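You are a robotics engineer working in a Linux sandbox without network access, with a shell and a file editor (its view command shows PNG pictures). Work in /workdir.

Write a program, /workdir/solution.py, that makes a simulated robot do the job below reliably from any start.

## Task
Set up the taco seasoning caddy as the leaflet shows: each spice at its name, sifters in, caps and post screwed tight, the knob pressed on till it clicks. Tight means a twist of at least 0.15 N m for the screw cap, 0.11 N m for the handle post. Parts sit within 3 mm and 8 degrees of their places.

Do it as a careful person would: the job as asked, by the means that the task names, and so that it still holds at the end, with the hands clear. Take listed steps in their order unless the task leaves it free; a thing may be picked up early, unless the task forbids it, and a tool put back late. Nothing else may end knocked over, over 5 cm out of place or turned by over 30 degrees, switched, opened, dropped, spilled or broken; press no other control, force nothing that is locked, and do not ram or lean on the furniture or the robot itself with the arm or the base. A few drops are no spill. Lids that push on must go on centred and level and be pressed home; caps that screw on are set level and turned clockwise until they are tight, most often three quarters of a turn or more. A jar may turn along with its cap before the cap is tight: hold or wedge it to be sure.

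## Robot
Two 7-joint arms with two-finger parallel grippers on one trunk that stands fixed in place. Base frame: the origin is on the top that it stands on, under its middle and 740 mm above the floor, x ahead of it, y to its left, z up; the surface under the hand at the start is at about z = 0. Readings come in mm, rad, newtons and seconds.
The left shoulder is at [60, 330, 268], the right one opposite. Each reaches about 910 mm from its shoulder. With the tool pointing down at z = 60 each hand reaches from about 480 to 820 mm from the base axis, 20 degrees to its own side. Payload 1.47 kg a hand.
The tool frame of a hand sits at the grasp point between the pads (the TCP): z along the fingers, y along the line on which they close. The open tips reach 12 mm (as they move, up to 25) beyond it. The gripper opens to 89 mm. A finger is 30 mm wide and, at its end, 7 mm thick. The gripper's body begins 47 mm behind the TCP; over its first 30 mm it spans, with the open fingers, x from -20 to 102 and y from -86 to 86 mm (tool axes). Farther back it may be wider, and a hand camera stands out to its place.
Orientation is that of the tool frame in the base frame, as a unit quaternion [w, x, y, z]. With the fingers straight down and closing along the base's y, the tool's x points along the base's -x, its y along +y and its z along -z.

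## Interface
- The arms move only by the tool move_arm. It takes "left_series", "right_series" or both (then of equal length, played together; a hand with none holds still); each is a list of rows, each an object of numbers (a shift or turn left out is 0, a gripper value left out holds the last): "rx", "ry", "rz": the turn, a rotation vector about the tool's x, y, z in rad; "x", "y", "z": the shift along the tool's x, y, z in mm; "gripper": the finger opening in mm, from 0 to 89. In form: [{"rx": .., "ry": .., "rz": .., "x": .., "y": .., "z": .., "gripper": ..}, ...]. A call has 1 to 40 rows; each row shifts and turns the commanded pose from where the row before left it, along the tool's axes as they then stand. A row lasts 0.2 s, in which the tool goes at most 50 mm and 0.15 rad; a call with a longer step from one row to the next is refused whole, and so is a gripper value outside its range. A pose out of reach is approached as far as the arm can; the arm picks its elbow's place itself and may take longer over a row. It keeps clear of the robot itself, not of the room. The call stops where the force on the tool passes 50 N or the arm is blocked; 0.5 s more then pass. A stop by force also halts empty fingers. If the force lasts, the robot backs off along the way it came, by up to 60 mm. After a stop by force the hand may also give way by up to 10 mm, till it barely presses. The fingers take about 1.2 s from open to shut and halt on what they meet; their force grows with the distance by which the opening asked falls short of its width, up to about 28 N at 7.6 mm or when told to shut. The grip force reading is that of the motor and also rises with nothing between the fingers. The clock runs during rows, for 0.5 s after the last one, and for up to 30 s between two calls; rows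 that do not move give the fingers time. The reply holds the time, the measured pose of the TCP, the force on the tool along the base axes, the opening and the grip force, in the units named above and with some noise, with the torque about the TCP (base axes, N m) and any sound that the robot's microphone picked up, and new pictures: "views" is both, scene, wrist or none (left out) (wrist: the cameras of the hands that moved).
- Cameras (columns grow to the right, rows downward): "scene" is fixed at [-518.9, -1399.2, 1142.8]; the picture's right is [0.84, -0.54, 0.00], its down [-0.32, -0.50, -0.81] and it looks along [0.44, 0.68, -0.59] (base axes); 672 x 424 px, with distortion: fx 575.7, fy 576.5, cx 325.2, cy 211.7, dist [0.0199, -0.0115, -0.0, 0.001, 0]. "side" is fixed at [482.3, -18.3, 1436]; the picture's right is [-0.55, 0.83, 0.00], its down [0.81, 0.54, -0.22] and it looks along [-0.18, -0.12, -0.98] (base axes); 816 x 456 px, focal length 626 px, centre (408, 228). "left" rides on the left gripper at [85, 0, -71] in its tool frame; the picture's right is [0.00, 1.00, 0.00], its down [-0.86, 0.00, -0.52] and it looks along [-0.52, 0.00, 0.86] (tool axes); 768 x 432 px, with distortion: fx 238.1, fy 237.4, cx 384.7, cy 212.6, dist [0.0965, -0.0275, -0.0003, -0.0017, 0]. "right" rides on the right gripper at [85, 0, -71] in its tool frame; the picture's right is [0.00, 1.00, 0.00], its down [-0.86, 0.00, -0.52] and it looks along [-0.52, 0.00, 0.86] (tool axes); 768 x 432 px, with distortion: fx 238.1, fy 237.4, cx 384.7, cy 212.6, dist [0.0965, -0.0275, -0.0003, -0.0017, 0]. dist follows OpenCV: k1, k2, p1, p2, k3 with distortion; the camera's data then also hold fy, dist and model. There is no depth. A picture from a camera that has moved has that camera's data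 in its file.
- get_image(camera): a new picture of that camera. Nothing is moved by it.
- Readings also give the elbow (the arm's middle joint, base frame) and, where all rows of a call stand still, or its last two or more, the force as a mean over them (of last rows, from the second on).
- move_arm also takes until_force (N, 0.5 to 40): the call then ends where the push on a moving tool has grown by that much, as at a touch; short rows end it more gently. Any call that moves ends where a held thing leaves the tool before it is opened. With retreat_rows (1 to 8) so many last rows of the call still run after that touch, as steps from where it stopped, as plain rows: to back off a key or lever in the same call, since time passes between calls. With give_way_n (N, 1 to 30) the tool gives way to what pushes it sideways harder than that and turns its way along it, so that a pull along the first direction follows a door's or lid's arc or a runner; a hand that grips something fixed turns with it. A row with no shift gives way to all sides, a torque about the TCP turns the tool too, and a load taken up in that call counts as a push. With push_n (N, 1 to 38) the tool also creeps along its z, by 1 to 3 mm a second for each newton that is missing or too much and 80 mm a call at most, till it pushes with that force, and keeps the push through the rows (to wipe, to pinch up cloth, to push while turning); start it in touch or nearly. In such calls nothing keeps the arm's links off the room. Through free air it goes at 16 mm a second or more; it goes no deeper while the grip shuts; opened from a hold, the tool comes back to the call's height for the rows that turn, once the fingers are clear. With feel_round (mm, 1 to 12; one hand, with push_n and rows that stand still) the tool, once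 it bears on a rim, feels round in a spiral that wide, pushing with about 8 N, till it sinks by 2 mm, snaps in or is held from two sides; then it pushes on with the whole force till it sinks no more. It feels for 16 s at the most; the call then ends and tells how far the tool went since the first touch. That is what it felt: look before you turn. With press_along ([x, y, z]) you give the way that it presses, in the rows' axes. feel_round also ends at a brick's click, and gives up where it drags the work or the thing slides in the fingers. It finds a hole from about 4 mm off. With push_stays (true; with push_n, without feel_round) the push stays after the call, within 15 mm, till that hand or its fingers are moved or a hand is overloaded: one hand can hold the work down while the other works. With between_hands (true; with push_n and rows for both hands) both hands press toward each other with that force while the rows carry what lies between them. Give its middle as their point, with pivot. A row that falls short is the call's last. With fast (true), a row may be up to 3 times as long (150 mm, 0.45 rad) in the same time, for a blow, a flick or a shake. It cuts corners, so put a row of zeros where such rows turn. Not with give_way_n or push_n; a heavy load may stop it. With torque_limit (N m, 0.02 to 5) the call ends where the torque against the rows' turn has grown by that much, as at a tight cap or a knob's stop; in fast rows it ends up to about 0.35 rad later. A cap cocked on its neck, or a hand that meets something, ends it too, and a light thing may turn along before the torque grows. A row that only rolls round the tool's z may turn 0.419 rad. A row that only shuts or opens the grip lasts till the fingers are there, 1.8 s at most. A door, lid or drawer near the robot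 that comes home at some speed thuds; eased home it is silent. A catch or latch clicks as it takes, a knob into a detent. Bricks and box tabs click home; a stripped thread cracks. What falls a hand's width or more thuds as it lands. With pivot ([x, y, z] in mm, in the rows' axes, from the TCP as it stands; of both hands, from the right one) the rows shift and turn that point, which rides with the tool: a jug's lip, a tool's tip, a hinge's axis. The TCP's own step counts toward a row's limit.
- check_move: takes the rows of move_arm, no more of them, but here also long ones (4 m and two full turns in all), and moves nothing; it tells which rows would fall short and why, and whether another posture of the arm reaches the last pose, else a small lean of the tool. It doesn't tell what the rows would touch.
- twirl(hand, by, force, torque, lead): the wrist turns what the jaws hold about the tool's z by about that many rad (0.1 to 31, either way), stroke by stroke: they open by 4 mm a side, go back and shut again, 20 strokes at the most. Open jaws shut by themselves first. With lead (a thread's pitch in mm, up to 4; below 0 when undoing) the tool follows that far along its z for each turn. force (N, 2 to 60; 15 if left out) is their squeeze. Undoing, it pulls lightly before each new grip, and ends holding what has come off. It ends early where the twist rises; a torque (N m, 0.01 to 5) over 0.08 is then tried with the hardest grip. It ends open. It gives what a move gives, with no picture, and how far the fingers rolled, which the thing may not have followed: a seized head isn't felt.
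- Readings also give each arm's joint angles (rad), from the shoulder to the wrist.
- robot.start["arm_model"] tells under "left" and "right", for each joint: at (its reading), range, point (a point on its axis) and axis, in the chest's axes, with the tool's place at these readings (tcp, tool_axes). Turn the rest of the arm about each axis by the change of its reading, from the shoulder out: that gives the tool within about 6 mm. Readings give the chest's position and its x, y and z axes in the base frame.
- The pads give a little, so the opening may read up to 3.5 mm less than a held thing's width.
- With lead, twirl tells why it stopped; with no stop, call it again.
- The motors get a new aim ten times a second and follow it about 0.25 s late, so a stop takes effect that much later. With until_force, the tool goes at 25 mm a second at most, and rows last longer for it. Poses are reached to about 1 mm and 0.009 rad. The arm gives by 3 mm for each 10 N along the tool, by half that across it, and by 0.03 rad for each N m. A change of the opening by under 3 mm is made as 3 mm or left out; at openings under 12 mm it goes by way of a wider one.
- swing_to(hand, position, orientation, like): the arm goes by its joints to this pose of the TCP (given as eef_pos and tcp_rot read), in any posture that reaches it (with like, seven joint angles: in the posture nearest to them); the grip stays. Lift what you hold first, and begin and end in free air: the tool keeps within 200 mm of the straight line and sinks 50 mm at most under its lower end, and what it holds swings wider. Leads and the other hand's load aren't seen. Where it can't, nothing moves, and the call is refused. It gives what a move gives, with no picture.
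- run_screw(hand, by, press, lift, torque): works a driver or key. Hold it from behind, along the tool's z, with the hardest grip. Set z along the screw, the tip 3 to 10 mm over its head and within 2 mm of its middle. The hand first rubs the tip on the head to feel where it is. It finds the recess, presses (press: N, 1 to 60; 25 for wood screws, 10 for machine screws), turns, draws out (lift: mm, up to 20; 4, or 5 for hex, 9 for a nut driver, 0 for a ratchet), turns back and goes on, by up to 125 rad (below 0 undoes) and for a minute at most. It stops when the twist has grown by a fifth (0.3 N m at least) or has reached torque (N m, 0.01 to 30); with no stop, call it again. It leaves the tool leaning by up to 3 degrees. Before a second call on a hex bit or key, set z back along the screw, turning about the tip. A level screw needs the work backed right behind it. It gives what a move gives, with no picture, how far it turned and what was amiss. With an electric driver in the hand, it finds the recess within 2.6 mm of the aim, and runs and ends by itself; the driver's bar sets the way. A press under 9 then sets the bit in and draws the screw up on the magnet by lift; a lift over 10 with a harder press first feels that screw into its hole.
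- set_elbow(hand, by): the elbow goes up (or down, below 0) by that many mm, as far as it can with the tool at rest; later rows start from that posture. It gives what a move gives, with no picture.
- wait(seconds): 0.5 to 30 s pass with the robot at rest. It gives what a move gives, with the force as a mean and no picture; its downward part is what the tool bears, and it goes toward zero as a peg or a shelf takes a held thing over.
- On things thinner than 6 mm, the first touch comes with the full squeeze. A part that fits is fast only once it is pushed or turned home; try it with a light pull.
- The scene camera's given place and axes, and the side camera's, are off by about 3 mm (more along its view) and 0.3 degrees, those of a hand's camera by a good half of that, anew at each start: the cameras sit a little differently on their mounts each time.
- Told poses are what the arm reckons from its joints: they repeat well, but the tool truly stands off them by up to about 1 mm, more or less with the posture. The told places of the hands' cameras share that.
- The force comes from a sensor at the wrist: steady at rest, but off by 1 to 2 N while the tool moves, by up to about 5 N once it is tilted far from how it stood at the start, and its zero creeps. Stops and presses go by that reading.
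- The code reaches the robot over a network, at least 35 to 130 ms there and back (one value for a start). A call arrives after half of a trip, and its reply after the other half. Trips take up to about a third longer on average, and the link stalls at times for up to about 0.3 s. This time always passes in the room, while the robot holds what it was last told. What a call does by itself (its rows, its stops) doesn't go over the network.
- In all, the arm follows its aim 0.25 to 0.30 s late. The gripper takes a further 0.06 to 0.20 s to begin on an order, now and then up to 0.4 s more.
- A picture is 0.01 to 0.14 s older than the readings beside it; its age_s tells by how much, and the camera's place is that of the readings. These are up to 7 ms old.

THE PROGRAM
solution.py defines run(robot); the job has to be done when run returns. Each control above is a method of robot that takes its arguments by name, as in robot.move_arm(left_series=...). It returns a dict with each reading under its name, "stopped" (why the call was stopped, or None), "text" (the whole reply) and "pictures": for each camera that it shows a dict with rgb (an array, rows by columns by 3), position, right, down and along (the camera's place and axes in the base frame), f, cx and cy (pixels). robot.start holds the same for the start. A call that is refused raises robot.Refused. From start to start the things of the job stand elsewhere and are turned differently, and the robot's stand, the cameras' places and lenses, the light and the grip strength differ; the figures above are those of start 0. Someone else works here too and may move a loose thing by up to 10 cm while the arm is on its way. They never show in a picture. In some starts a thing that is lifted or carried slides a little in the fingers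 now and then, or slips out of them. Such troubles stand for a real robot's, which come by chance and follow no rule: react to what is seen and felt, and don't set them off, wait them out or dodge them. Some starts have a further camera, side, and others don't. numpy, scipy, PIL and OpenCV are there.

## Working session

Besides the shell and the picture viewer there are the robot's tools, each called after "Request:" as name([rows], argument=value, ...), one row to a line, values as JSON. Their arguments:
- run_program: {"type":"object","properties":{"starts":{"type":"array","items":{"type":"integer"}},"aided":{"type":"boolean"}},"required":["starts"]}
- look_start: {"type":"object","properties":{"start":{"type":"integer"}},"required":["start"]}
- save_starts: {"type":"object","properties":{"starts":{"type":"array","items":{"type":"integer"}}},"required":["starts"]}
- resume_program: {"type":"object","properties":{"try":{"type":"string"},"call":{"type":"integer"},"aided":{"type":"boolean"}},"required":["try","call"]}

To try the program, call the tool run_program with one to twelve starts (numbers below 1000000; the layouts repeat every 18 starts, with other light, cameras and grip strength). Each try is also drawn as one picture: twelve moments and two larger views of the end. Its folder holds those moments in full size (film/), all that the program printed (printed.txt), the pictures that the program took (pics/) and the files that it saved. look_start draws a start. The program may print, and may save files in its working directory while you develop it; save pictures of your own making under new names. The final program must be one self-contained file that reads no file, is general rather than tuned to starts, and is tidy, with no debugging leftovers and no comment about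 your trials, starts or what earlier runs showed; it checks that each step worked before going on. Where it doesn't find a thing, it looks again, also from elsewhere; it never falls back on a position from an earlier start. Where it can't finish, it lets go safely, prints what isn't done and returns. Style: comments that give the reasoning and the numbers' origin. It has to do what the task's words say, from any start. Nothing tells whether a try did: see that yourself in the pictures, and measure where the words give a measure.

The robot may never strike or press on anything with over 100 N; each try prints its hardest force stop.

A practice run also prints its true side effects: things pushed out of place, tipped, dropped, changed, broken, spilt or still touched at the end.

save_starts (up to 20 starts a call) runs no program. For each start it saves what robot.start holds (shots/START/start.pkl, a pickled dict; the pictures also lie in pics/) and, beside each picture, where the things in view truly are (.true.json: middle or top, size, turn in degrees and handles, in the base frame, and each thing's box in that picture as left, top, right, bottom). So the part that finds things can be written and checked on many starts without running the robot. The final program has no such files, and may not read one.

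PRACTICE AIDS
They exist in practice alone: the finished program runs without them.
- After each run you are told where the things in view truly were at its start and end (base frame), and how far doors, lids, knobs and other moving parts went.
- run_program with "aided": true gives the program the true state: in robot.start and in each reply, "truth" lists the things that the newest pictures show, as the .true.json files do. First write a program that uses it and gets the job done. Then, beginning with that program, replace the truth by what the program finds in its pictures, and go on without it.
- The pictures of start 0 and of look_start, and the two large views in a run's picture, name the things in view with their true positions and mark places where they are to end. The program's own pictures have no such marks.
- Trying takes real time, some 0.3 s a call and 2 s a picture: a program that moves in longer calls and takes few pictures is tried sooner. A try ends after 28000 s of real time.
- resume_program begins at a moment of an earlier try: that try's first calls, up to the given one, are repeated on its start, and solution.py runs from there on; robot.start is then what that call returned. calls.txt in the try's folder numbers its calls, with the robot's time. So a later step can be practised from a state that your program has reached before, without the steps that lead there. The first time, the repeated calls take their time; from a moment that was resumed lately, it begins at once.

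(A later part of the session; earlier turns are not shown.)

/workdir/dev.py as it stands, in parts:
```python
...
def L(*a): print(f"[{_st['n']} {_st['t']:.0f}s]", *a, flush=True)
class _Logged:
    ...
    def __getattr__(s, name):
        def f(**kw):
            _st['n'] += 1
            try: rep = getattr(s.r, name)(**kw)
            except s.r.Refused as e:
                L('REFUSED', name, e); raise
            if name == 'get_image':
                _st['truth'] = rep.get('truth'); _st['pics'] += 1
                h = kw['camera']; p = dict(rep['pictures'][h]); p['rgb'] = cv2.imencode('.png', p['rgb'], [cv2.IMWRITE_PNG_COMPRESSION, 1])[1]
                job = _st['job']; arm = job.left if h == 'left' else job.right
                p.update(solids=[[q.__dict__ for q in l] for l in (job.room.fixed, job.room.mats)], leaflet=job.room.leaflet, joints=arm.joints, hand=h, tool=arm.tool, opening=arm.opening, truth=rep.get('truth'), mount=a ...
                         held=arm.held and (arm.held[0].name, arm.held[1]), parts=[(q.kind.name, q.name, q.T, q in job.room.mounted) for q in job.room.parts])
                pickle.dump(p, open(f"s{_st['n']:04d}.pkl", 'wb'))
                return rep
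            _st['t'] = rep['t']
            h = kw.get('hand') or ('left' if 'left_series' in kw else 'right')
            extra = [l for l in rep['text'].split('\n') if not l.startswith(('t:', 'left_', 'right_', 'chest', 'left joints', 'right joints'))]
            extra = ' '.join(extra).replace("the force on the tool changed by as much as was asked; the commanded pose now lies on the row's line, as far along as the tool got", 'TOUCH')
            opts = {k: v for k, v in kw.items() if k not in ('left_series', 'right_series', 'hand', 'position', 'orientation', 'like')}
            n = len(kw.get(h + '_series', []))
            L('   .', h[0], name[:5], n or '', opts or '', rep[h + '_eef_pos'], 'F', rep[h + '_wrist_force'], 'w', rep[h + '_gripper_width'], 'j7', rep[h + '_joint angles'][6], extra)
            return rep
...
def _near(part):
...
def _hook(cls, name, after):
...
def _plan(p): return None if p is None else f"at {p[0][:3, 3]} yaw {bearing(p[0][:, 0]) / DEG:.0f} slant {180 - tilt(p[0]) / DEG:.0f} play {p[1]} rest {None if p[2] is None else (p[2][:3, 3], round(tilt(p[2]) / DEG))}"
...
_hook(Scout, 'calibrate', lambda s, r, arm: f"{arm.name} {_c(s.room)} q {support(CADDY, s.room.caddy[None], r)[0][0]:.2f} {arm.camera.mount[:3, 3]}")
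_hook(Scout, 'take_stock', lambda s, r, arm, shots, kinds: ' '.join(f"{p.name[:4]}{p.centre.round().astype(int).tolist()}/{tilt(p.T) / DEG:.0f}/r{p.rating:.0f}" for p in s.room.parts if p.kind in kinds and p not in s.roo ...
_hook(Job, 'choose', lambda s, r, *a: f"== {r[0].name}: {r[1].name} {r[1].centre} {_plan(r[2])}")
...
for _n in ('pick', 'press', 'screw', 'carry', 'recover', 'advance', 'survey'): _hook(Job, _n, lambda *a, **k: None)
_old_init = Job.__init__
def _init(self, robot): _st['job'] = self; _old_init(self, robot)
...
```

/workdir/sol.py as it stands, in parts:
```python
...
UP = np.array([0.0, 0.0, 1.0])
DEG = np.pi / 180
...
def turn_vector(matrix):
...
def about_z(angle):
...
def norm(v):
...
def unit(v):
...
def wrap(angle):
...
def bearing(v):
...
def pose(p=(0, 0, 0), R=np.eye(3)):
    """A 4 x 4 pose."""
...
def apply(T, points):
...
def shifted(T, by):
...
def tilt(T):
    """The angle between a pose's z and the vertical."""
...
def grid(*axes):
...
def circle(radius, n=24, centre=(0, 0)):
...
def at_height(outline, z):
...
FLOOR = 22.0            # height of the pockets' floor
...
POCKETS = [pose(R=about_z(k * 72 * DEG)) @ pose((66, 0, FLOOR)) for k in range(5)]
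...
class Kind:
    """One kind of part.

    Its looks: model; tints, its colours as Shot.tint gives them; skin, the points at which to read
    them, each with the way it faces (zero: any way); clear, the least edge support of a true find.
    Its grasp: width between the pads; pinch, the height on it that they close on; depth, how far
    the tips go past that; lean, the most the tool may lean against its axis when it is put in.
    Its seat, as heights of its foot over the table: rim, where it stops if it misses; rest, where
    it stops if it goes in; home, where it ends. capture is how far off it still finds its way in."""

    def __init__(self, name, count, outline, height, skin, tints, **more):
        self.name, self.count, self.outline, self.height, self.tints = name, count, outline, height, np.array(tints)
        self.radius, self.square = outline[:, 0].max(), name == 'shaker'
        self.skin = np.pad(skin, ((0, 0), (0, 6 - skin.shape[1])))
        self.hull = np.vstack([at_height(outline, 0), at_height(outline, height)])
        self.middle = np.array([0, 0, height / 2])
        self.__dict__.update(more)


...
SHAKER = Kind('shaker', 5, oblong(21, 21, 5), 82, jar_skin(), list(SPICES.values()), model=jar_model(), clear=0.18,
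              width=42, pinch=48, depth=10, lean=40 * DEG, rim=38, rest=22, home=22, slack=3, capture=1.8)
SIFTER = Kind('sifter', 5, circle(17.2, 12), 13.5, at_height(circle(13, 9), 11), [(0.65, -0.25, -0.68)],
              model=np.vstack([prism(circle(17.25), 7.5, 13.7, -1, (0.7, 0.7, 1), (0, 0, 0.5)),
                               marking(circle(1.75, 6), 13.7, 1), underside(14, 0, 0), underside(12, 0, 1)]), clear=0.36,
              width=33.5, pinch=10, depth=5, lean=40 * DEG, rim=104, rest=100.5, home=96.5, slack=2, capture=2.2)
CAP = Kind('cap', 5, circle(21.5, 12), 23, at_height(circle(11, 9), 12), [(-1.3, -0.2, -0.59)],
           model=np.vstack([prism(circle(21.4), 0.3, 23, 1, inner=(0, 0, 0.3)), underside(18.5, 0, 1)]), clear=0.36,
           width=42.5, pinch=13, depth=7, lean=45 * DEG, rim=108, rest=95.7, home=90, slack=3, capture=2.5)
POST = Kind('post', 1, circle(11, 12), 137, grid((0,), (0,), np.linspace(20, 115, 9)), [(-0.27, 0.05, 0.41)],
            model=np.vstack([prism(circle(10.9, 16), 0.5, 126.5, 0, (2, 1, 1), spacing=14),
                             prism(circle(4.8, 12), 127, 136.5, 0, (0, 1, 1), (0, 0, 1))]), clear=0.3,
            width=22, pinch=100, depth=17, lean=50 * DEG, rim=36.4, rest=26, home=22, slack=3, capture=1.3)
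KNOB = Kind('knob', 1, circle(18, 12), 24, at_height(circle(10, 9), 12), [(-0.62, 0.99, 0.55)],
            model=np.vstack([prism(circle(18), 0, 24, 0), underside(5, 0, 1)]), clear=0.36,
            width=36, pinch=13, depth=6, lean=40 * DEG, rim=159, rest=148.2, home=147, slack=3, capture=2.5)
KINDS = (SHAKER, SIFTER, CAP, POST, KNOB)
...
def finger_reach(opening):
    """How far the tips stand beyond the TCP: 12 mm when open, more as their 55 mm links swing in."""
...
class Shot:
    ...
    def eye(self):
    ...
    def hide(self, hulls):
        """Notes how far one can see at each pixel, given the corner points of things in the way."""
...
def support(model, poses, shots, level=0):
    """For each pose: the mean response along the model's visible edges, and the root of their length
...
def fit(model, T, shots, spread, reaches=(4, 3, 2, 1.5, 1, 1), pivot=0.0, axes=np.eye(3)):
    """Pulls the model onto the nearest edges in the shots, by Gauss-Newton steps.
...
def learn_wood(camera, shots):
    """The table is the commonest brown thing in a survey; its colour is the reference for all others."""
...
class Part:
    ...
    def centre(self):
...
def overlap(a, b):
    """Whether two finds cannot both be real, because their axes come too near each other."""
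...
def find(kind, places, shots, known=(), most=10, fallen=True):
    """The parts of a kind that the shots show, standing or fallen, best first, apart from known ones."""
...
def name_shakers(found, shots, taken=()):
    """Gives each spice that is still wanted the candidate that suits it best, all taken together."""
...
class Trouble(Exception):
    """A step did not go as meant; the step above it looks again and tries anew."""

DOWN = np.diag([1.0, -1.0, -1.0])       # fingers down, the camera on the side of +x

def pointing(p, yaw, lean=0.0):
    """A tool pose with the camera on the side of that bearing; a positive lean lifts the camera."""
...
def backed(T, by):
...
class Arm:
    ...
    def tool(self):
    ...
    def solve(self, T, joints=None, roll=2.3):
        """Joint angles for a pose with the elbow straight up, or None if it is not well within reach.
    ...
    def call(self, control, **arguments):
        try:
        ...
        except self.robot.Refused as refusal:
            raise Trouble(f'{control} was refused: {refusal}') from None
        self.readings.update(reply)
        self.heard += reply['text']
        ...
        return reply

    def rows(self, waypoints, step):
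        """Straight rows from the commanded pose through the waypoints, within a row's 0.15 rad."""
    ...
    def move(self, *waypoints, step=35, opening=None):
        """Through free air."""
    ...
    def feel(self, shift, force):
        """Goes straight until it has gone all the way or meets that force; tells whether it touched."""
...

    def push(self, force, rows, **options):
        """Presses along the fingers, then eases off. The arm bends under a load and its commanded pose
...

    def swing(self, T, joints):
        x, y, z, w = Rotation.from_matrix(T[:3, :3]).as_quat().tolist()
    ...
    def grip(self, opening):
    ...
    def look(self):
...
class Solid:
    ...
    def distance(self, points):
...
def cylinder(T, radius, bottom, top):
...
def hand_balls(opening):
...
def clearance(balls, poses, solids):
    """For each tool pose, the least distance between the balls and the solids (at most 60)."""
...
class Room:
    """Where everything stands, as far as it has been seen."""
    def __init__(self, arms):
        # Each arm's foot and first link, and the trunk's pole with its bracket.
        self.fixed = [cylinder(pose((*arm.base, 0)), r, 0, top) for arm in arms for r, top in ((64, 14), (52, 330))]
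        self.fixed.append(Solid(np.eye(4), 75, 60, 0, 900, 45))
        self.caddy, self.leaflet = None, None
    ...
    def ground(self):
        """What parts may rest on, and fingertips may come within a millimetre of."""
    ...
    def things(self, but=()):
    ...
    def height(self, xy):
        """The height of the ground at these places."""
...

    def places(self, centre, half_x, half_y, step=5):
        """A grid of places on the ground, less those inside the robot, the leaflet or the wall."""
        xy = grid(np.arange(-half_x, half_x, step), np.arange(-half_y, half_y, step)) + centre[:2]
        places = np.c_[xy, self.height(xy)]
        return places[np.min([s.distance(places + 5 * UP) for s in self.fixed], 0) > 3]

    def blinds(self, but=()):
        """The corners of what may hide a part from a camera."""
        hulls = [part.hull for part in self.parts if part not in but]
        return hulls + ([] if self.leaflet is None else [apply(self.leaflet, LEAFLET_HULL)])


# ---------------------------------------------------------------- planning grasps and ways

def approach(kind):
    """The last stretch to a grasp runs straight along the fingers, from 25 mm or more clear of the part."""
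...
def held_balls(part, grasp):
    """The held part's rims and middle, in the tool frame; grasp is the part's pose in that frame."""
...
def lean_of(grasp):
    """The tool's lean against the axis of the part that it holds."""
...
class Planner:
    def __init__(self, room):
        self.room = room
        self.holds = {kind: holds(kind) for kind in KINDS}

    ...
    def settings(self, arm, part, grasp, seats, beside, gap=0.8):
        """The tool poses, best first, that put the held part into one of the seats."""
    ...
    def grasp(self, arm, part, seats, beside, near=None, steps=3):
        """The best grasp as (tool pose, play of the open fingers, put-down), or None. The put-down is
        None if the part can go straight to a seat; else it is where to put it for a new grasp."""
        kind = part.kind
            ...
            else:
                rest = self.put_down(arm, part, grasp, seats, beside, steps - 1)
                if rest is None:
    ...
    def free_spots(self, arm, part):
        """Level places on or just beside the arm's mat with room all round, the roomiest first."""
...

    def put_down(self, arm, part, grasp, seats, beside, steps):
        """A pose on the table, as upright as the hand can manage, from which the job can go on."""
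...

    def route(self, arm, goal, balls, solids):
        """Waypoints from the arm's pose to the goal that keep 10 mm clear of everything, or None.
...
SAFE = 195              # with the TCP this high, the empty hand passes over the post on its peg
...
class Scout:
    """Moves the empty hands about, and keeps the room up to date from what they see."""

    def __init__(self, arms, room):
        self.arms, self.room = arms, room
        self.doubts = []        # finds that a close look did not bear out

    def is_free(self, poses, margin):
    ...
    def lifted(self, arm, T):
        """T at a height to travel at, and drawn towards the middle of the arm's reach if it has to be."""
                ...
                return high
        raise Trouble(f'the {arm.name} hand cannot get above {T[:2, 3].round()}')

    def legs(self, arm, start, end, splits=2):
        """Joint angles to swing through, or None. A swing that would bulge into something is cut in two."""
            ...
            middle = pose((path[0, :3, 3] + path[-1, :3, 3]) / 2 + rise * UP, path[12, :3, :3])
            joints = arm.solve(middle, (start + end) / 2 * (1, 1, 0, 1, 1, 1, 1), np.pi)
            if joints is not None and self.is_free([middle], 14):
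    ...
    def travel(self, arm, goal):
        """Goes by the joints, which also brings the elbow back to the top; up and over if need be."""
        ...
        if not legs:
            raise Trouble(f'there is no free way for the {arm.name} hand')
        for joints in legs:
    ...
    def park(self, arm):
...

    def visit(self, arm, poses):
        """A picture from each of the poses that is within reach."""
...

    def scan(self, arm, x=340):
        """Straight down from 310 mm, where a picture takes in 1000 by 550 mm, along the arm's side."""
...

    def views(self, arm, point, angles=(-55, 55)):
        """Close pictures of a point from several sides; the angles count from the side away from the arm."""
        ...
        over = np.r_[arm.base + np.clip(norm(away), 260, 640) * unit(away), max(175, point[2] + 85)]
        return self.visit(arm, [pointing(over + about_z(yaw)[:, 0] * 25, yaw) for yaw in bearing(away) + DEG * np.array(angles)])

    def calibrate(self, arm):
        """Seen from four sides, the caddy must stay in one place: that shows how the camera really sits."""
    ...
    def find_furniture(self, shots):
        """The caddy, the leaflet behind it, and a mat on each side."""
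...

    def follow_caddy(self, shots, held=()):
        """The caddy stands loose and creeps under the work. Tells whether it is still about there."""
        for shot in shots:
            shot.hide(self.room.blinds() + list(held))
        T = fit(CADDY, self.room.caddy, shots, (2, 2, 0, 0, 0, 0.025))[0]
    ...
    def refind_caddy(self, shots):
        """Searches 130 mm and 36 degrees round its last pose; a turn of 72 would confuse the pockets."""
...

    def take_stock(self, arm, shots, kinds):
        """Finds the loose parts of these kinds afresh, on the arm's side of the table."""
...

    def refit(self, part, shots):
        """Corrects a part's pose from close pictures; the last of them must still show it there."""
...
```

```bash
cd /workdir; python3 - <<'EOF'
def sub(f,a,b,n=1):
    s=open(f).read(); assert s.count(a)>=1,(f,a); open(f,'w').write(s.replace(a,b) if n==0 else s.replace(a,b,n))
def between(f,a,b,new):
    s=open(f).read(); i=s.index(a); j=s.index(b,i) if b else len(s); open(f,'w').write(s[:i]+new+s[j:])
A='src/40_arm.py'; R='src/50_room.py'; P='src/60_plan.py'; K='src/70_look.py'; M='src/15_models.py'
between(A,"    def push(","    def swing(",'''    def ease(self, force):
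        """Takes a push off again. The arm bends under a load, so that the commanded pose runs on by a
        good 0.5 mm for each newton; easing off on the spot brings the two together without dragging."""
        self.play([{}] * (4 + int(force / 6)), push_n=2, give_way_n=1)
        self.aim = self.tool

''')
sub(R,"""        # Each arm's foot and first link, and the trunk's pole with its bracket.
        self.fixed = [cylinder(pose((*arm.base, 0)), r, 0, top) for arm in arms for r, top in ((64, 14), (52, 330))]
""","""        # Each arm's foot, first link and shoulder (which the robot gives a wide berth), and the trunk's pole.
        self.fixed = [cylinder(pose((*arm.base, 0)), *sizes) for arm in arms for sizes in ((64, 0, 14), (52, 0, 330), (80, 200, 350))]
""")
between(R,"    def places(","    def blinds(",'''    def places(self, centre, half_x, half_y, step=5):
        """A grid of places on the ground, less those inside the robot, the leaflet or the wall."""
        xy = grid(np.arange(-half_x, half_x, step), np.arange(-half_y, half_y, step)) + centre[:2]
        places = np.c_[xy, self.height(xy)]
        return places[np.min([s.distance(places + 5 * UP) for s in self.fixed], 0) > 3]

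    def perches(self):
        """Places above the caddy's floor where a part may have come to rest: the pockets' walls, the shakers."""
        xy = grid(*[np.arange(-100, 101, 5)] * 2)
        tops = [apply(p.T, at_height(xy[norm(xy) < 21], p.kind.height)) for p in self.mounted]
        return np.vstack([apply(self.caddy, at_height(xy[norm(xy) < 101], FLOOR + 14))] + tops)

''')
between(P,"    def put_down(","    def route(",'''    def put_down(self, arm, part, grasp, will_do=lambda T: True):
        """A tool pose that sets the part on the table, as upright as the hand can manage, or None.
        Where it will not end up standing, will_do is asked about the part's pose."""
        kind, lean = part.kind, lean_of(grasp)
        # Tall parts can only stand or lie, and the post not even stand. Flat ones settle by themselves.
        tilts = {SHAKER: (0, 90), POST: (90,)}.get(kind, (0, 20, 40, 90, 180))
        spots = self.free_spots(arm, part)
        for tip in np.sign(lean or 1) * DEG * np.array(tilts):
            if not -50 * DEG < lean - tip < 66 * DEG:
                continue
            for spot, yaw in itertools.product(spots, np.arange(0, 360, 30) * DEG):
                R = pointing((0, 0, 0), yaw, lean - tip)[:3, :3] @ grasp[:3, :3]
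                rest = pose(spot - R @ kind.middle * (1, 1, 0) - UP * (kind.hull @ R[2]).min(), R)
                ways = self.settings(arm, part, grasp, [rest], ())
                if ways and (abs(tip) < 45 * DEG or will_do(rest)):
                    return ways[0]
        return None

    def could_go_on(self, T, arm, part, seats, beside, steps):
        """Looks a step ahead: could the part be taken further if it lay at T?"""
        now, part.T = part.T, T
        plan = self.grasp(arm, part, seats, beside, steps=steps)
        part.T = now
        return plan is not None

''')
sub(P,"rest = self.put_down(arm, part, grasp, seats, beside, steps - 1)","rest = self.put_down(arm, part, grasp, lambda at: self.could_go_on(at, arm, part, seats, beside, steps - 1))")
sub(P,"else it is where to put it for a new grasp.","else it is the tool pose that sets it down for a new grasp.")
sub(K,"(start + end) / 2 * (1, 1, 0, 1, 1, 1, 1), np.pi)","(start + end) / 2, np.pi)")
sub(K,"def legs(self, arm, start, end, splits=2):","def legs(self, arm, start, end, splits=3):")
between(K,"    def visit(","    def scan(",'''    def visit(self, arm, poses, most=9):
        """A picture from each of the poses that can be got to."""
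        shots = []
        for T in poses:
            if len(shots) < most and arm.solve(T, roll=2.7) is not None and self.is_free([T], 12):
                try:
                    self.travel(arm, T)
                except NoWay:
                    continue
                shots.append(arm.look())
        return shots

''')
sub(K,"raise Trouble(f'the {arm.name} hand cannot get above","raise NoWay(f'the {arm.name} hand cannot get above")
sub(K,"raise Trouble(f'there is no free way for the {arm.name} hand')","raise NoWay(f'there is no free way for the {arm.name} hand')")
sub(A,"""DOWN = np.diag""","""class NoWay(Trouble):
    \"\"\"A move was not begun.\"\"\"


DOWN = np.diag""")
sub(A,"raise Trouble(f'{control} was refused","raise NoWay(f'{control} was refused")
between(K,"    def take_stock(","    def refit(",'''    def take_stock(self, shots, kinds, sides):
        """Finds the loose parts of these kinds afresh, on the left (1) or right (-1) of the table or both."""
        room = self.room
        room.parts = [p for p in room.parts if p.kind not in kinds or p in room.mounted]
        for shot in shots:
            shot.hide(room.blinds())
        places = room.places(np.array([380, 0]), 320, 760)
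        dy = places[:, 1] - room.caddy[1, 3]
        places = np.vstack([places[np.any([side * dy > -130 for side in sides], 0)], room.perches()])
        for kind in kinds:
            taken = [p.name for p in room.mounted if p.kind is kind]
            found = find(kind, places, shots, room.mounted) if len(taken) < kind.count else []
            for part in found:
                part.rating /= 1 + sum(overlap(part, doubt) for doubt in self.doubts if doubt.kind is kind)
            found.sort(key=lambda p: -p.rating)
            room.parts += name_shakers(found, shots, taken) if kind is SHAKER else found[:kind.count - len(taken)]

''')
s=open(M).read()
import re
s=re.sub(r", capture=[0-9.]+","",s)
s=s.replace("""it stops if it goes in; home, where it ends. capture is how far off it still finds its way in.\"\"\"""","""it stops if it goes in, give or take slack; home, where it ends.\"\"\"""")
open(M,'w').write(s)
EOF
rm src/80_job.py
cat > src/80_work.py <<'EOF'

# ---------------------------------------------------------------- handling the parts

class Slot:
    """A place on the caddy that takes one part."""

    def __init__(self, room, kind, name, place, below=None):
        self.room, self.kind, self.name, self.place, self.below = room, kind, name, place, below
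        self.part, self.done, self.tries = None, False, 0

    def seats(self, height):
        """The poses of a part in this slot with its foot at that height, one for each spin."""
        T = self.room.caddy @ self.place
        return [pose((*T[:2, 3], height), T[:3, :3] @ about_z(spin * DEG)) for spin in range(0, 360, 90 if self.kind.square else 15)]

    @property
    def beside(self):
        """The parts that this one goes onto."""
        return [self.below.part] + self.below.beside if self.below else []

    def fill(self, part, height):
        self.part, part.T = part, self.seats(height)[0]
        self.room.mounted[part] = np.linalg.inv(self.room.caddy) @ part.T
        if part not in self.room.parts:
            self.room.parts.append(part)

    def empty(self):
        self.room.mounted.pop(self.part, None)
        self.part = None


def squared(kind, grasp):
    """Shutting the fingers centres a part between the pads and turns it square to them."""
    axis, across = unit(grasp[:3, 2] * (1, 0, 1)), np.array([0, 1, 0])
    pinch = apply(grasp, kind.pinch * UP) * (1, 0, 1)
    return pose(pinch - kind.pinch * axis, np.c_[np.cross(across, axis), across, axis])


class Worker:
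    """The steps that touch a part. Each raises Trouble if it did not work."""

    def __init__(self, arm, room, scout, planner):
        self.arm, self.room, self.scout, self.planner = arm, room, scout, planner
        self.came_from = None       # the tool's pose at the last pick

    def plan(self, part, slot, near=None):
        return self.planner.grasp(self.arm, part, slot.seats(part.kind.rest), slot.beside, near)

    def pick(self, part, slot, plan):
        """Looks at the part from close by, grasps and lifts it. Returns the planned put-down, if any."""
        arm, scout, kind = self.arm, self.scout, part.kind
        for _ in range(3):
            T, play, rest = plan
            hover = backed(T, approach(kind))
            high = scout.lifted(arm, hover)
            # The first picture is taken from 80 mm aside: two lines of sight fix the height.
            aside = [shifted(high, about_z(bearing(T[:, 0]))[:, :2] @ (-50, way * 60)) for way in (-1, 1)]
            aside.sort(key=lambda A: abs(norm(A[:2, 3] - arm.base) - 380))
            shots = scout.visit(arm, aside + [high], 1)
            if not shots:
                raise Trouble(f'the hand cannot get over the {part.name}')
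            arm.move(high, hover, opening=kind.width + play)
            shots.append(arm.look())
            scout.refit(part, shots)
            plan = self.plan(part, slot, T)
            if plan is None:
                raise Trouble(f'there is no way to grasp the {part.name}')
            if norm(turn_vector(plan[0][:3, :3] @ T[:3, :3].T)) < 0.4:
                break
        else:
            raise Trouble(f'the pose of the {part.name} is unclear')
        T, play, rest = plan
        arm.move(backed(T, approach(kind) - 10), opening=kind.width + play)
        self.reach_in(T, part)
        scout.refit(part, shots + [arm.look()])
        self.take_hold(part)
        self.came_from = T
        arm.move(shifted(arm.aim, 25 * UP), step=12)
        return rest

    def reach_in(self, T, part):
        if self.arm.feel((T - self.arm.aim)[:3, 3], 5):
            raise Trouble(f'the fingers met something on their way to the {part.name}')

    def take_hold(self, part):
        arm = self.arm
        arm.grip(0)
        if abs(arm.opening - part.kind.width) > 3.5:
            raise Trouble(f'the fingers shut to {arm.opening:.0f} mm, which is not the width of the {part.name}')
        arm.held = part, squared(part.kind, np.linalg.inv(arm.tool) @ part.T)

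    def foot(self):
        return (self.arm.tool @ self.arm.held[1])[:3, 3]

    def carry(self, goals):
        """Takes the held part to the first of these tool poses that can be reached."""
        part, grasp = self.arm.held
        balls = np.vstack([hand_balls(part.kind.width), held_balls(part, grasp)])
        for goal in goals[:6]:
            way = self.planner.route(self.arm, goal, balls, self.room.things([part]) + self.room.ground())
            if way:
                return self.arm.move(*way)
        raise Trouble(f'there is no free way for the {part.name}')

    def check_slide(self, shot):
        """A carried part may have slid down between the pads."""
        arm = self.arm
        part, grasp = arm.held
        T = arm.tool @ grasp
        fits = np.array([fit(part.kind.model, shifted(T, -d * UP), [shot], (0, 0, 3))[0] for d in (0, 3, 6, 9)])
        mean = support(part.kind.model, np.array([*fits, T]), [shot])[0]
        best = fits[mean[:-1].argmax()]
        if T[2, 3] - best[2, 3] > 1.5 and mean.max() > 1.15 * mean[-1]:
            T = best
        arm.held, part.T = (part, np.linalg.inv(arm.tool) @ T), T

    def let_go(self):
        arm = self.arm
        part, grasp = arm.held
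        part.T, arm.held = arm.tool @ grasp, None
        arm.grip(part.kind.width + 9)
        arm.move(backed(arm.aim, approach(part.kind)), step=15)

    def lay_down(self, *rests):
        """Sets the held part on the table."""
        self.carry([shifted(T, 20 * UP) for T in rests if T is not None])
        self.arm.feel(-28 * UP, 3)
        self.let_go()

    def free_hand(self):
        """Puts down what the hand holds, if anything, and draws it back."""
        arm = self.arm
        if arm.held:
            arm.move(shifted(arm.aim, 20 * UP), step=10)
            self.lay_down(self.planner.put_down(arm, *arm.held), self.came_from)
        elif arm.aim[2, 3] < SAFE:
            arm.grip(min(89, arm.opening + 6))
            arm.move(backed(arm.aim, 50), step=15)

    def insert(self, slot):
        """Brings the held part over its slot and feels it in."""
        arm, kind = self.arm, slot.kind
        goals = self.planner.settings(arm, *arm.held, slot.seats(kind.rest), slot.beside, gap=-2)
        self.carry([shifted(T, (kind.rim + 14 - kind.rest) * UP) for T in goals])
        shot = arm.look()
        self.check_slide(shot)
        if not self.scout.follow_caddy([shot]):
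            raise Trouble('the caddy is not where it was')
        part, grasp = arm.held
        seat = max(slot.seats(kind.rim + 8), key=lambda T: T[:3, 0] @ part.T[:3, 0])
        arm.heard = ''
        # Feeling round finds a hole from 3 mm off; the ring of further tries widens that to 6.
        for offset in np.vstack([np.zeros(2), circle(3.5, 5)]):
            arm.move(shifted(seat @ np.linalg.inv(grasp), (*offset, 0)), step=5)
            arm.feel((kind.rest - kind.rim - 12) * UP, 6 if kind is SHAKER else 4)
            # A cap passes the sifter first and the neck next, and may catch on each.
            last = np.inf
            while kind.rest + kind.slack < self.foot()[2] < last - 1.5:
                last = self.foot()[2]
                arm.play([{}] * 3, push_n=8, feel_round=3)
                arm.ease(8)
            if self.foot()[2] <= kind.rest + kind.slack:
                return
            arm.move(shifted(arm.aim, (kind.rim + 5 - self.foot()[2]) * UP), step=5)
        raise Trouble(f'the {part.name} does not go in')

    def start_thread(self, torque):
        """Turns the held part clockwise about its own axis as far as the wrist goes, pressing lightly."""
        arm = self.arm
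        axis = pose(self.foot())
        angles = np.arange(0.14, 2.2 - np.sign(arm.axes[0, 2]) * arm.joints[6], 0.14)
        turned = [axis @ pose(R=about_z(-a)) @ np.linalg.inv(axis) @ arm.aim for a in angles]
        arm.play(arm.rows(turned, 30)[:40], push_n=6, torque_limit=torque)
        arm.aim = arm.tool

    def tool_over(self, slot, height, opening, roll):
        """A pose straight above the slot, with the last joint as near to that angle as the room allows."""
        rated = []
        for seat in slot.seats(height):
            T = pointing(seat[:3, 3], bearing(seat[:, 0]))
            joints = self.arm.solve(T)
            if joints is not None:
                least = clearance(hand_balls(opening), T, self.room.things([slot.part, *slot.beside]))[0]
                rated.append((abs(joints[6] - roll) + max(0, 6 - least), T))
        if not rated:
            raise Trouble(f'the {slot.name} is out of reach')
        return min(rated, key=lambda r: r[0])[1]

    def press(self, slot):
        """Presses a sifter or the knob home with the fingertips, 14 mm apart."""
        arm, kind = self.arm, slot.kind
        T = self.tool_over(slot, kind.home + kind.height + finger_reach(14), 14, arm.joints[6])

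        def is_home():
            return 'snap' in arm.heard if kind is KNOB else arm.tool[2, 3] < T[2, 3] + 1.2

        self.scout.travel(arm, shifted(T, 45 * UP))
        arm.move(shifted(T, 15 * UP), step=6, opening=14)
        if not arm.feel(-20 * UP, 4):
            raise Trouble(f'the {slot.name} is not to be felt')
        # The arm bends outwards under the load; giving way sideways keeps that from tipping the work.
        arm.play([{}] * 12, push_n=38, give_way_n=2)
        if not is_home():
            arm.play([{'z': 1}] * 4 + [{}] * 3)     # 7 N more, still under the robot's stop at 50
        home = is_home()
        arm.ease(38)
        arm.move(shifted(arm.aim, 45 * UP), step=8, opening=50)
        if not home:
            raise Trouble(f'the {slot.name} has not gone home')

    def screw(self, slot):
        """Grasps a cap or the post straight from above and turns it till it is tight."""
        arm, kind, part = self.arm, slot.kind, slot.part
        T = self.tool_over(slot, part.T[2, 3] + kind.pinch + finger_reach(kind.width) - kind.depth, kind.width + 12,
                           -2 * np.sign(arm.axes[0, 2]))
        self.scout.travel(arm, backed(T, approach(kind)))
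        arm.grip(kind.width + 12)
        self.reach_in(T, part)
        self.take_hold(part)
        if kind is CAP:
            self.start_thread(kind.torque)
        arm.held = None
        reply = arm.call('twirl', hand=arm.name, by=25, force=20, torque=kind.torque, lead=kind.lead)
        arm.aim = arm.tool
        arm.move(backed(arm.aim, approach(kind)), step=15)
        if 'rose to the torque' not in reply['text']:
            raise Trouble(f'the {slot.name} did not come tight')

    def sitting(self, slot, shots):
        """The part that the pictures show sitting straight in the slot, or None."""
        kind = slot.kind
        self.scout.follow_caddy(shots)
        there = slot.seats(kind.rest)[0]
        for shot in shots:
            shot.hide(self.room.blinds([p for p in self.room.parts if p.kind is kind and norm((p.T - there)[:3, 3]) < 20]))
        found = best_fit(kind, [slot.seats(z)[0] for z in {kind.rest, kind.home}], shots, lean=0.05)
        off = (found.T - there)[:3, 3]
        seen = found.quality > 0.8 * kind.clear and found.rating > 4.5
        return found if seen and norm(off[:2]) < 3 and off[2] < kind.slack + 1 and tilt(found.T) < 6 * DEG else None

    def inspect(self, slot):
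        """Looks at the slot from where the hand is, and once more from another side."""
        arm, point = self.arm, apply(slot.seats(slot.kind.rest)[0], slot.kind.middle)
        turned = wrap(bearing(arm.aim[:, 0]) - bearing(point[:2] - arm.base)) / DEG
        angles = sorted((-100, -50, 0, 50, 100), key=lambda a: abs(abs(a - turned) - 90))
        found = self.sitting(slot, [arm.look()] + self.scout.views(arm, point, angles, 1))
        if found is None:
            raise Trouble(f'the {slot.name} does not sit right')
        return found.T[2, 3]

    def fasten(self, slot):
        kind = slot.kind
        if kind in (SIFTER, KNOB):
            self.press(slot)
        elif kind in (CAP, POST):
            self.screw(slot)
            if self.inspect(slot) > kind.home + 2.5:
                raise Trouble(f'the {slot.name} binds before it is down')
        slot.fill(slot.part, kind.home)
        slot.done = True
EOF
cat > src/90_job.py <<'EOF'

# ---------------------------------------------------------------- the job

class Job:
    def __init__(self, robot):
        readings = dict(robot.start)
        self.left, self.right = self.arms = [Arm(robot, name, readings) for name in ('left', 'right')]
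        self.room = Room(self.arms)
        self.scout, planner = Scout(self.room), Planner(self.room)
        self.workers = {arm: Worker(arm, self.room, self.scout, planner) for arm in self.arms}
        self.kinds = {self.left: (SHAKER, POST), self.right: (SIFTER, CAP, KNOB)}   # what lies on each side
        self.slots = []
        self.arm, self.slot = self.left, None       # the ones at work

    def use(self, arm):
        """Only one arm is over the table at a time."""
        if arm is not self.arm:
            self.scout.park(self.arm)
            self.arm = arm
        return self.workers[arm]

    def survey(self):
        scout, room, scans = self.scout, self.room, {}
        for arm in sorted(self.arms, key=lambda a: a.side * a.aim[1, 3]):
            arm.move(pointing((340, arm.side * 450, 280), bearing(arm.aim[:, 0])))
        for arm in self.arms:
            self.use(arm)
            scans[arm] = scout.scan(arm)
            learn_wood(arm.camera, scans[arm])
        scout.find_furniture(scans[self.left] + scans[self.right])
        close = []
        for arm in self.arms[::-1]:
            self.use(arm)
            close += scout.calibrate(arm)
        pockets, _ = read_pockets(room.caddy, close)
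        for spice, k in pockets.items():
            shaker = Slot(room, SHAKER, spice, POCKETS[k])
            sifter = Slot(room, SIFTER, 'sifter of ' + spice, POCKETS[k], shaker)
            self.slots += [shaker, sifter, Slot(room, CAP, 'cap of ' + spice, POCKETS[k], sifter)]
        post = Slot(room, POST, 'post', np.eye(4))
        self.slots += [post, Slot(room, KNOB, 'knob', np.eye(4), post)]
        for arm in self.arms:
            scout.take_stock(scans[arm], self.kinds[arm], [arm.side])

    def todo(self, kind):
        return sorted((s for s in self.slots if s.kind is kind and not s.done), key=lambda s: s.tries)

    def choose(self, kind):
        """The next slot, its part, the arm and a grasp. What gave trouble, tilts or lies comes last."""
        slots = self.todo(kind)
        loose = [p for p in self.room.parts if p.kind is kind and p not in self.room.mounted]
        pairs = [(s, p) for s in slots for p in loose if p.name == s.name] if kind is SHAKER else [(slots[0], p) for p in loose]
        pairs.sort(key=lambda sp: (sp[0].tries, tilt(sp[1].T) > 0.1, tilt(sp[1].T) > 0.8))
        for arm in sorted(self.arms, key=lambda a: kind not in self.kinds[a]):
            for slot, part in pairs:
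                # An arm works on its own side and on the caddy, never under the other arm.
                if arm.side * (part.centre[1] - self.room.caddy[1, 3]) > -150:
                    plan = self.workers[arm].plan(part, slot)
                    if plan:
                        return slot, part, arm, plan
        return None

    def advance(self, kind):
        """Gets one more part of this kind into its slot and fastens it."""
        slot = next((s for s in self.todo(kind) if s.part), None)
        if slot is None:
            choice = self.choose(kind)
            if choice is None:
                self.search_all(kind)
                choice = self.choose(kind)
            if choice is None:
                self.todo(kind)[0].tries += 3
                raise Trouble(f'no {kind.name} is to be found or grasped')
            slot, part, arm, plan = choice
        self.slot = slot
        slot.tries += 1
        if slot.part is None:
            worker = self.use(arm)
            rest = worker.pick(part, slot, plan)
            if rest is not None:
                worker.lay_down(rest)
                raise Trouble(f'the {part.name} was set down for a better grasp')
            worker.insert(slot)
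            if kind is POST:
                worker.start_thread(kind.torque)
            worker.let_go()
            slot.fill(part, worker.inspect(slot))
        self.workers[self.arm].fasten(slot)

    def look_again(self):
        """After any trouble: empties the hand, sees what the slot holds, and where all loose parts are."""
        arm, scout, slot = self.arm, self.scout, self.slot
        worker = self.workers[arm]
        worker.free_hand()
        shots = scout.views(arm, arm.tool[:3, 3] * (1, 1, 0)) + scout.scan(arm)
        scout.refind_caddy(shots)
        if slot and not slot.done:
            close = scout.views(arm, apply(slot.seats(slot.kind.rest)[0], slot.kind.middle))
            found = worker.sitting(slot, close)
            slot.empty()
            if found:
                found.name = slot.name if slot.kind is SHAKER else found.name
                slot.fill(found, found.T[2, 3])
            shots += close
        scout.take_stock(shots, self.kinds[arm], [arm.side])

    def search_all(self, kind):
        """Looks over the whole table with both hands, from other places than before."""
        shots = []
        for arm in sorted(self.arms, key=lambda a: a is not self.arm):
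            self.use(arm)
            shots += self.scout.scan(arm, 230) + self.scout.scan(arm, 450)
            shots += self.scout.views(arm, self.room.caddy[:3, 3] + 100 * UP, (-100, 0, 100))
        self.scout.take_stock(shots, [kind], [1, -1])

    def run(self):
        """The leaflet's order: shakers, sifters, caps, post, knob."""
        self.survey()
        for kind in KINDS:
            upset = False
            while self.todo(kind):
                try:
                    if upset:
                        self.look_again()
                    upset = False
                    self.advance(kind)
                except Trouble as trouble:
                    self.todo(kind)[-1].tries += upset
                    if self.todo(kind)[-1].tries > 8:
                        raise
                    print(f'{trouble}; looking again')
                    upset = True

    def leave(self):
        self.workers[self.arm].free_hand()
        self.scout.park(self.arm)


def run(robot):
    job = Job(robot)
    for step in (job.run, job.leave):
        try:
            step()
        except Trouble as trouble:
            print(f'Stopped: {trouble}')
    missing = [slot.name for slot in job.slots if not slot.done] if job.slots else ['everything']
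    print('Not done: ' + ', '.join(missing) if missing else 'The caddy is set up.')
EOF
python3 - <<'EOF'
def sub(f,a,b,n=1):
    s=open(f).read(); assert s.count(a)>=1,(f,a); open(f,'w').write(s.replace(a,b) if n==0 else s.replace(a,b,n))
K='/workdir/src/70_look.py'; M='/workdir/src/15_models.py'; D='/workdir/dev.py'
sub(K,"""    def __init__(self, arms, room):
        self.arms, self.room = arms, room
""","""    def __init__(self, room):
        self.room = room
""")
sub(K,"def views(self, arm, point, angles=(-55, 55)):","def views(self, arm, point, angles=(-55, 55), most=4):")
sub(K,"""        return self.visit(arm, [pointing(over + about_z(yaw)[:, 0] * 25, yaw) for yaw in bearing(away) + DEG * np.array(angles)])""",
"""        yaws = bearing(away) + DEG * np.array(angles)
        return self.visit(arm, [pointing(over + about_z(yaw)[:, 0] * 25, yaw) for yaw in yaws], most)""")
sub(K,"def follow_caddy(self, shots, held=()):","def follow_caddy(self, shots):")
sub(K,"self.room.blinds() + list(held)","self.room.blinds()")
sub(M,"home=90, slack=3","home=90, slack=3, torque=0.25, lead=3")
sub(M,"home=22, slack=3)\nKNOB","home=22, slack=3, torque=0.18, lead=1.25)\nKNOB")
sub(M,"home, where it ends.\"\"\"","home, where it ends.\n    Its thread: lead, and torque, 1.6 times the task's, which covers the sensor's error.\"\"\"")
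s=open(D).read()
a=s.index("_hook(Scout, 'take_stock'"); b=s.index("_old_init = Job")
s=s[:a]+'''_hook(Scout, 'take_stock', lambda s, r, shots, kinds, sides: ' '.join(f"{p.name[:4]}{p.centre.round().astype(int).tolist()}/{tilt(p.T) / DEG:.0f}/r{p.rating:.0f}".replace(' ', '') for p in s.room.parts if p.kind in kinds and p not in s.room.mounted) + '.')
_hook(Job, 'choose', lambda s, r, *a: f"== {r[0].name}: {r[1].name} {r[1].centre} {r[2].name} {_plan(r[3])}" if r else 'NONE')
_hook(Worker, 'take_hold', lambda s, r, part: f"{part.name} foot {s.arm.held[1][:3, 3]} lean {lean_of(s.arm.held[1]) / DEG:.1f}")
_hook(Worker, 'check_slide', lambda s, r, shot: f"foot {s.arm.held[1][:3, 3]} q {support(s.arm.held[0].kind.model, s.arm.held[0].T[None], [shot])[0][0]:.2f} {_near(s.arm.held[0])}")
_hook(Worker, 'insert', lambda s, r, slot: f"{slot.kind.name} foot at {s.foot() - slot.seats(slot.kind.rest)[0][:3, 3]}")
_old_best = best_fit
def best_fit(kind, seeds, shots, *a, **k):
    p = _old_best(kind, seeds, shots, *a, **k)
    f = sys._getframe(1)
    if f.f_code.co_name == 'sitting':
        L('seat', f.f_back.f_code.co_name, f.f_back.f_back.f_code.co_name, kind.name, 'off', (p.T - f.f_locals['there'])[:3, 3], f'tilt {tilt(p.T) / DEG:.1f} q {p.quality:.2f} rating {p.rating:.1f} n {len(shots)}', _near(p))
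    return p
for _n in ('pick', 'press', 'screw', 'carry', 'inspect', 'fasten', 'free_hand'): _hook(Worker, _n, lambda *a, **k: None)
for _n in ('look_again', 'advance', 'survey', 'search_all', 'leave'): _hook(Job, _n, lambda *a, **k: None)
_old_read = read_pockets
def read_pockets(c, shots):
    r = _old_read(c, shots); L('read_pockets', [round(bearing((c @ POCKETS[k])[:, 0]) / DEG / 36) % 10 for k in r[0].values()] == [5, 9, 7, 1, 3], round(r[1], 2)); return r
'''+s[b:]
s=s.replace("L('REFUSED', name, e)","L('REFUSED', name, e, kw.get('position'), kw.get('like'))")
s=s.replace("'j7', rep[h + '_joint angles'][6]","'j3,7', rep[h + '_joint angles'][2::4]")
open(D,'w').write(s)
EOF
rm devexp.py; ./build.sh dev; python3 -c "import solution"; python3 -m pyflakes sol.py; wc -l sol.py
```

```text
1642 sol.py
python3.13: No module named pyflakes
```

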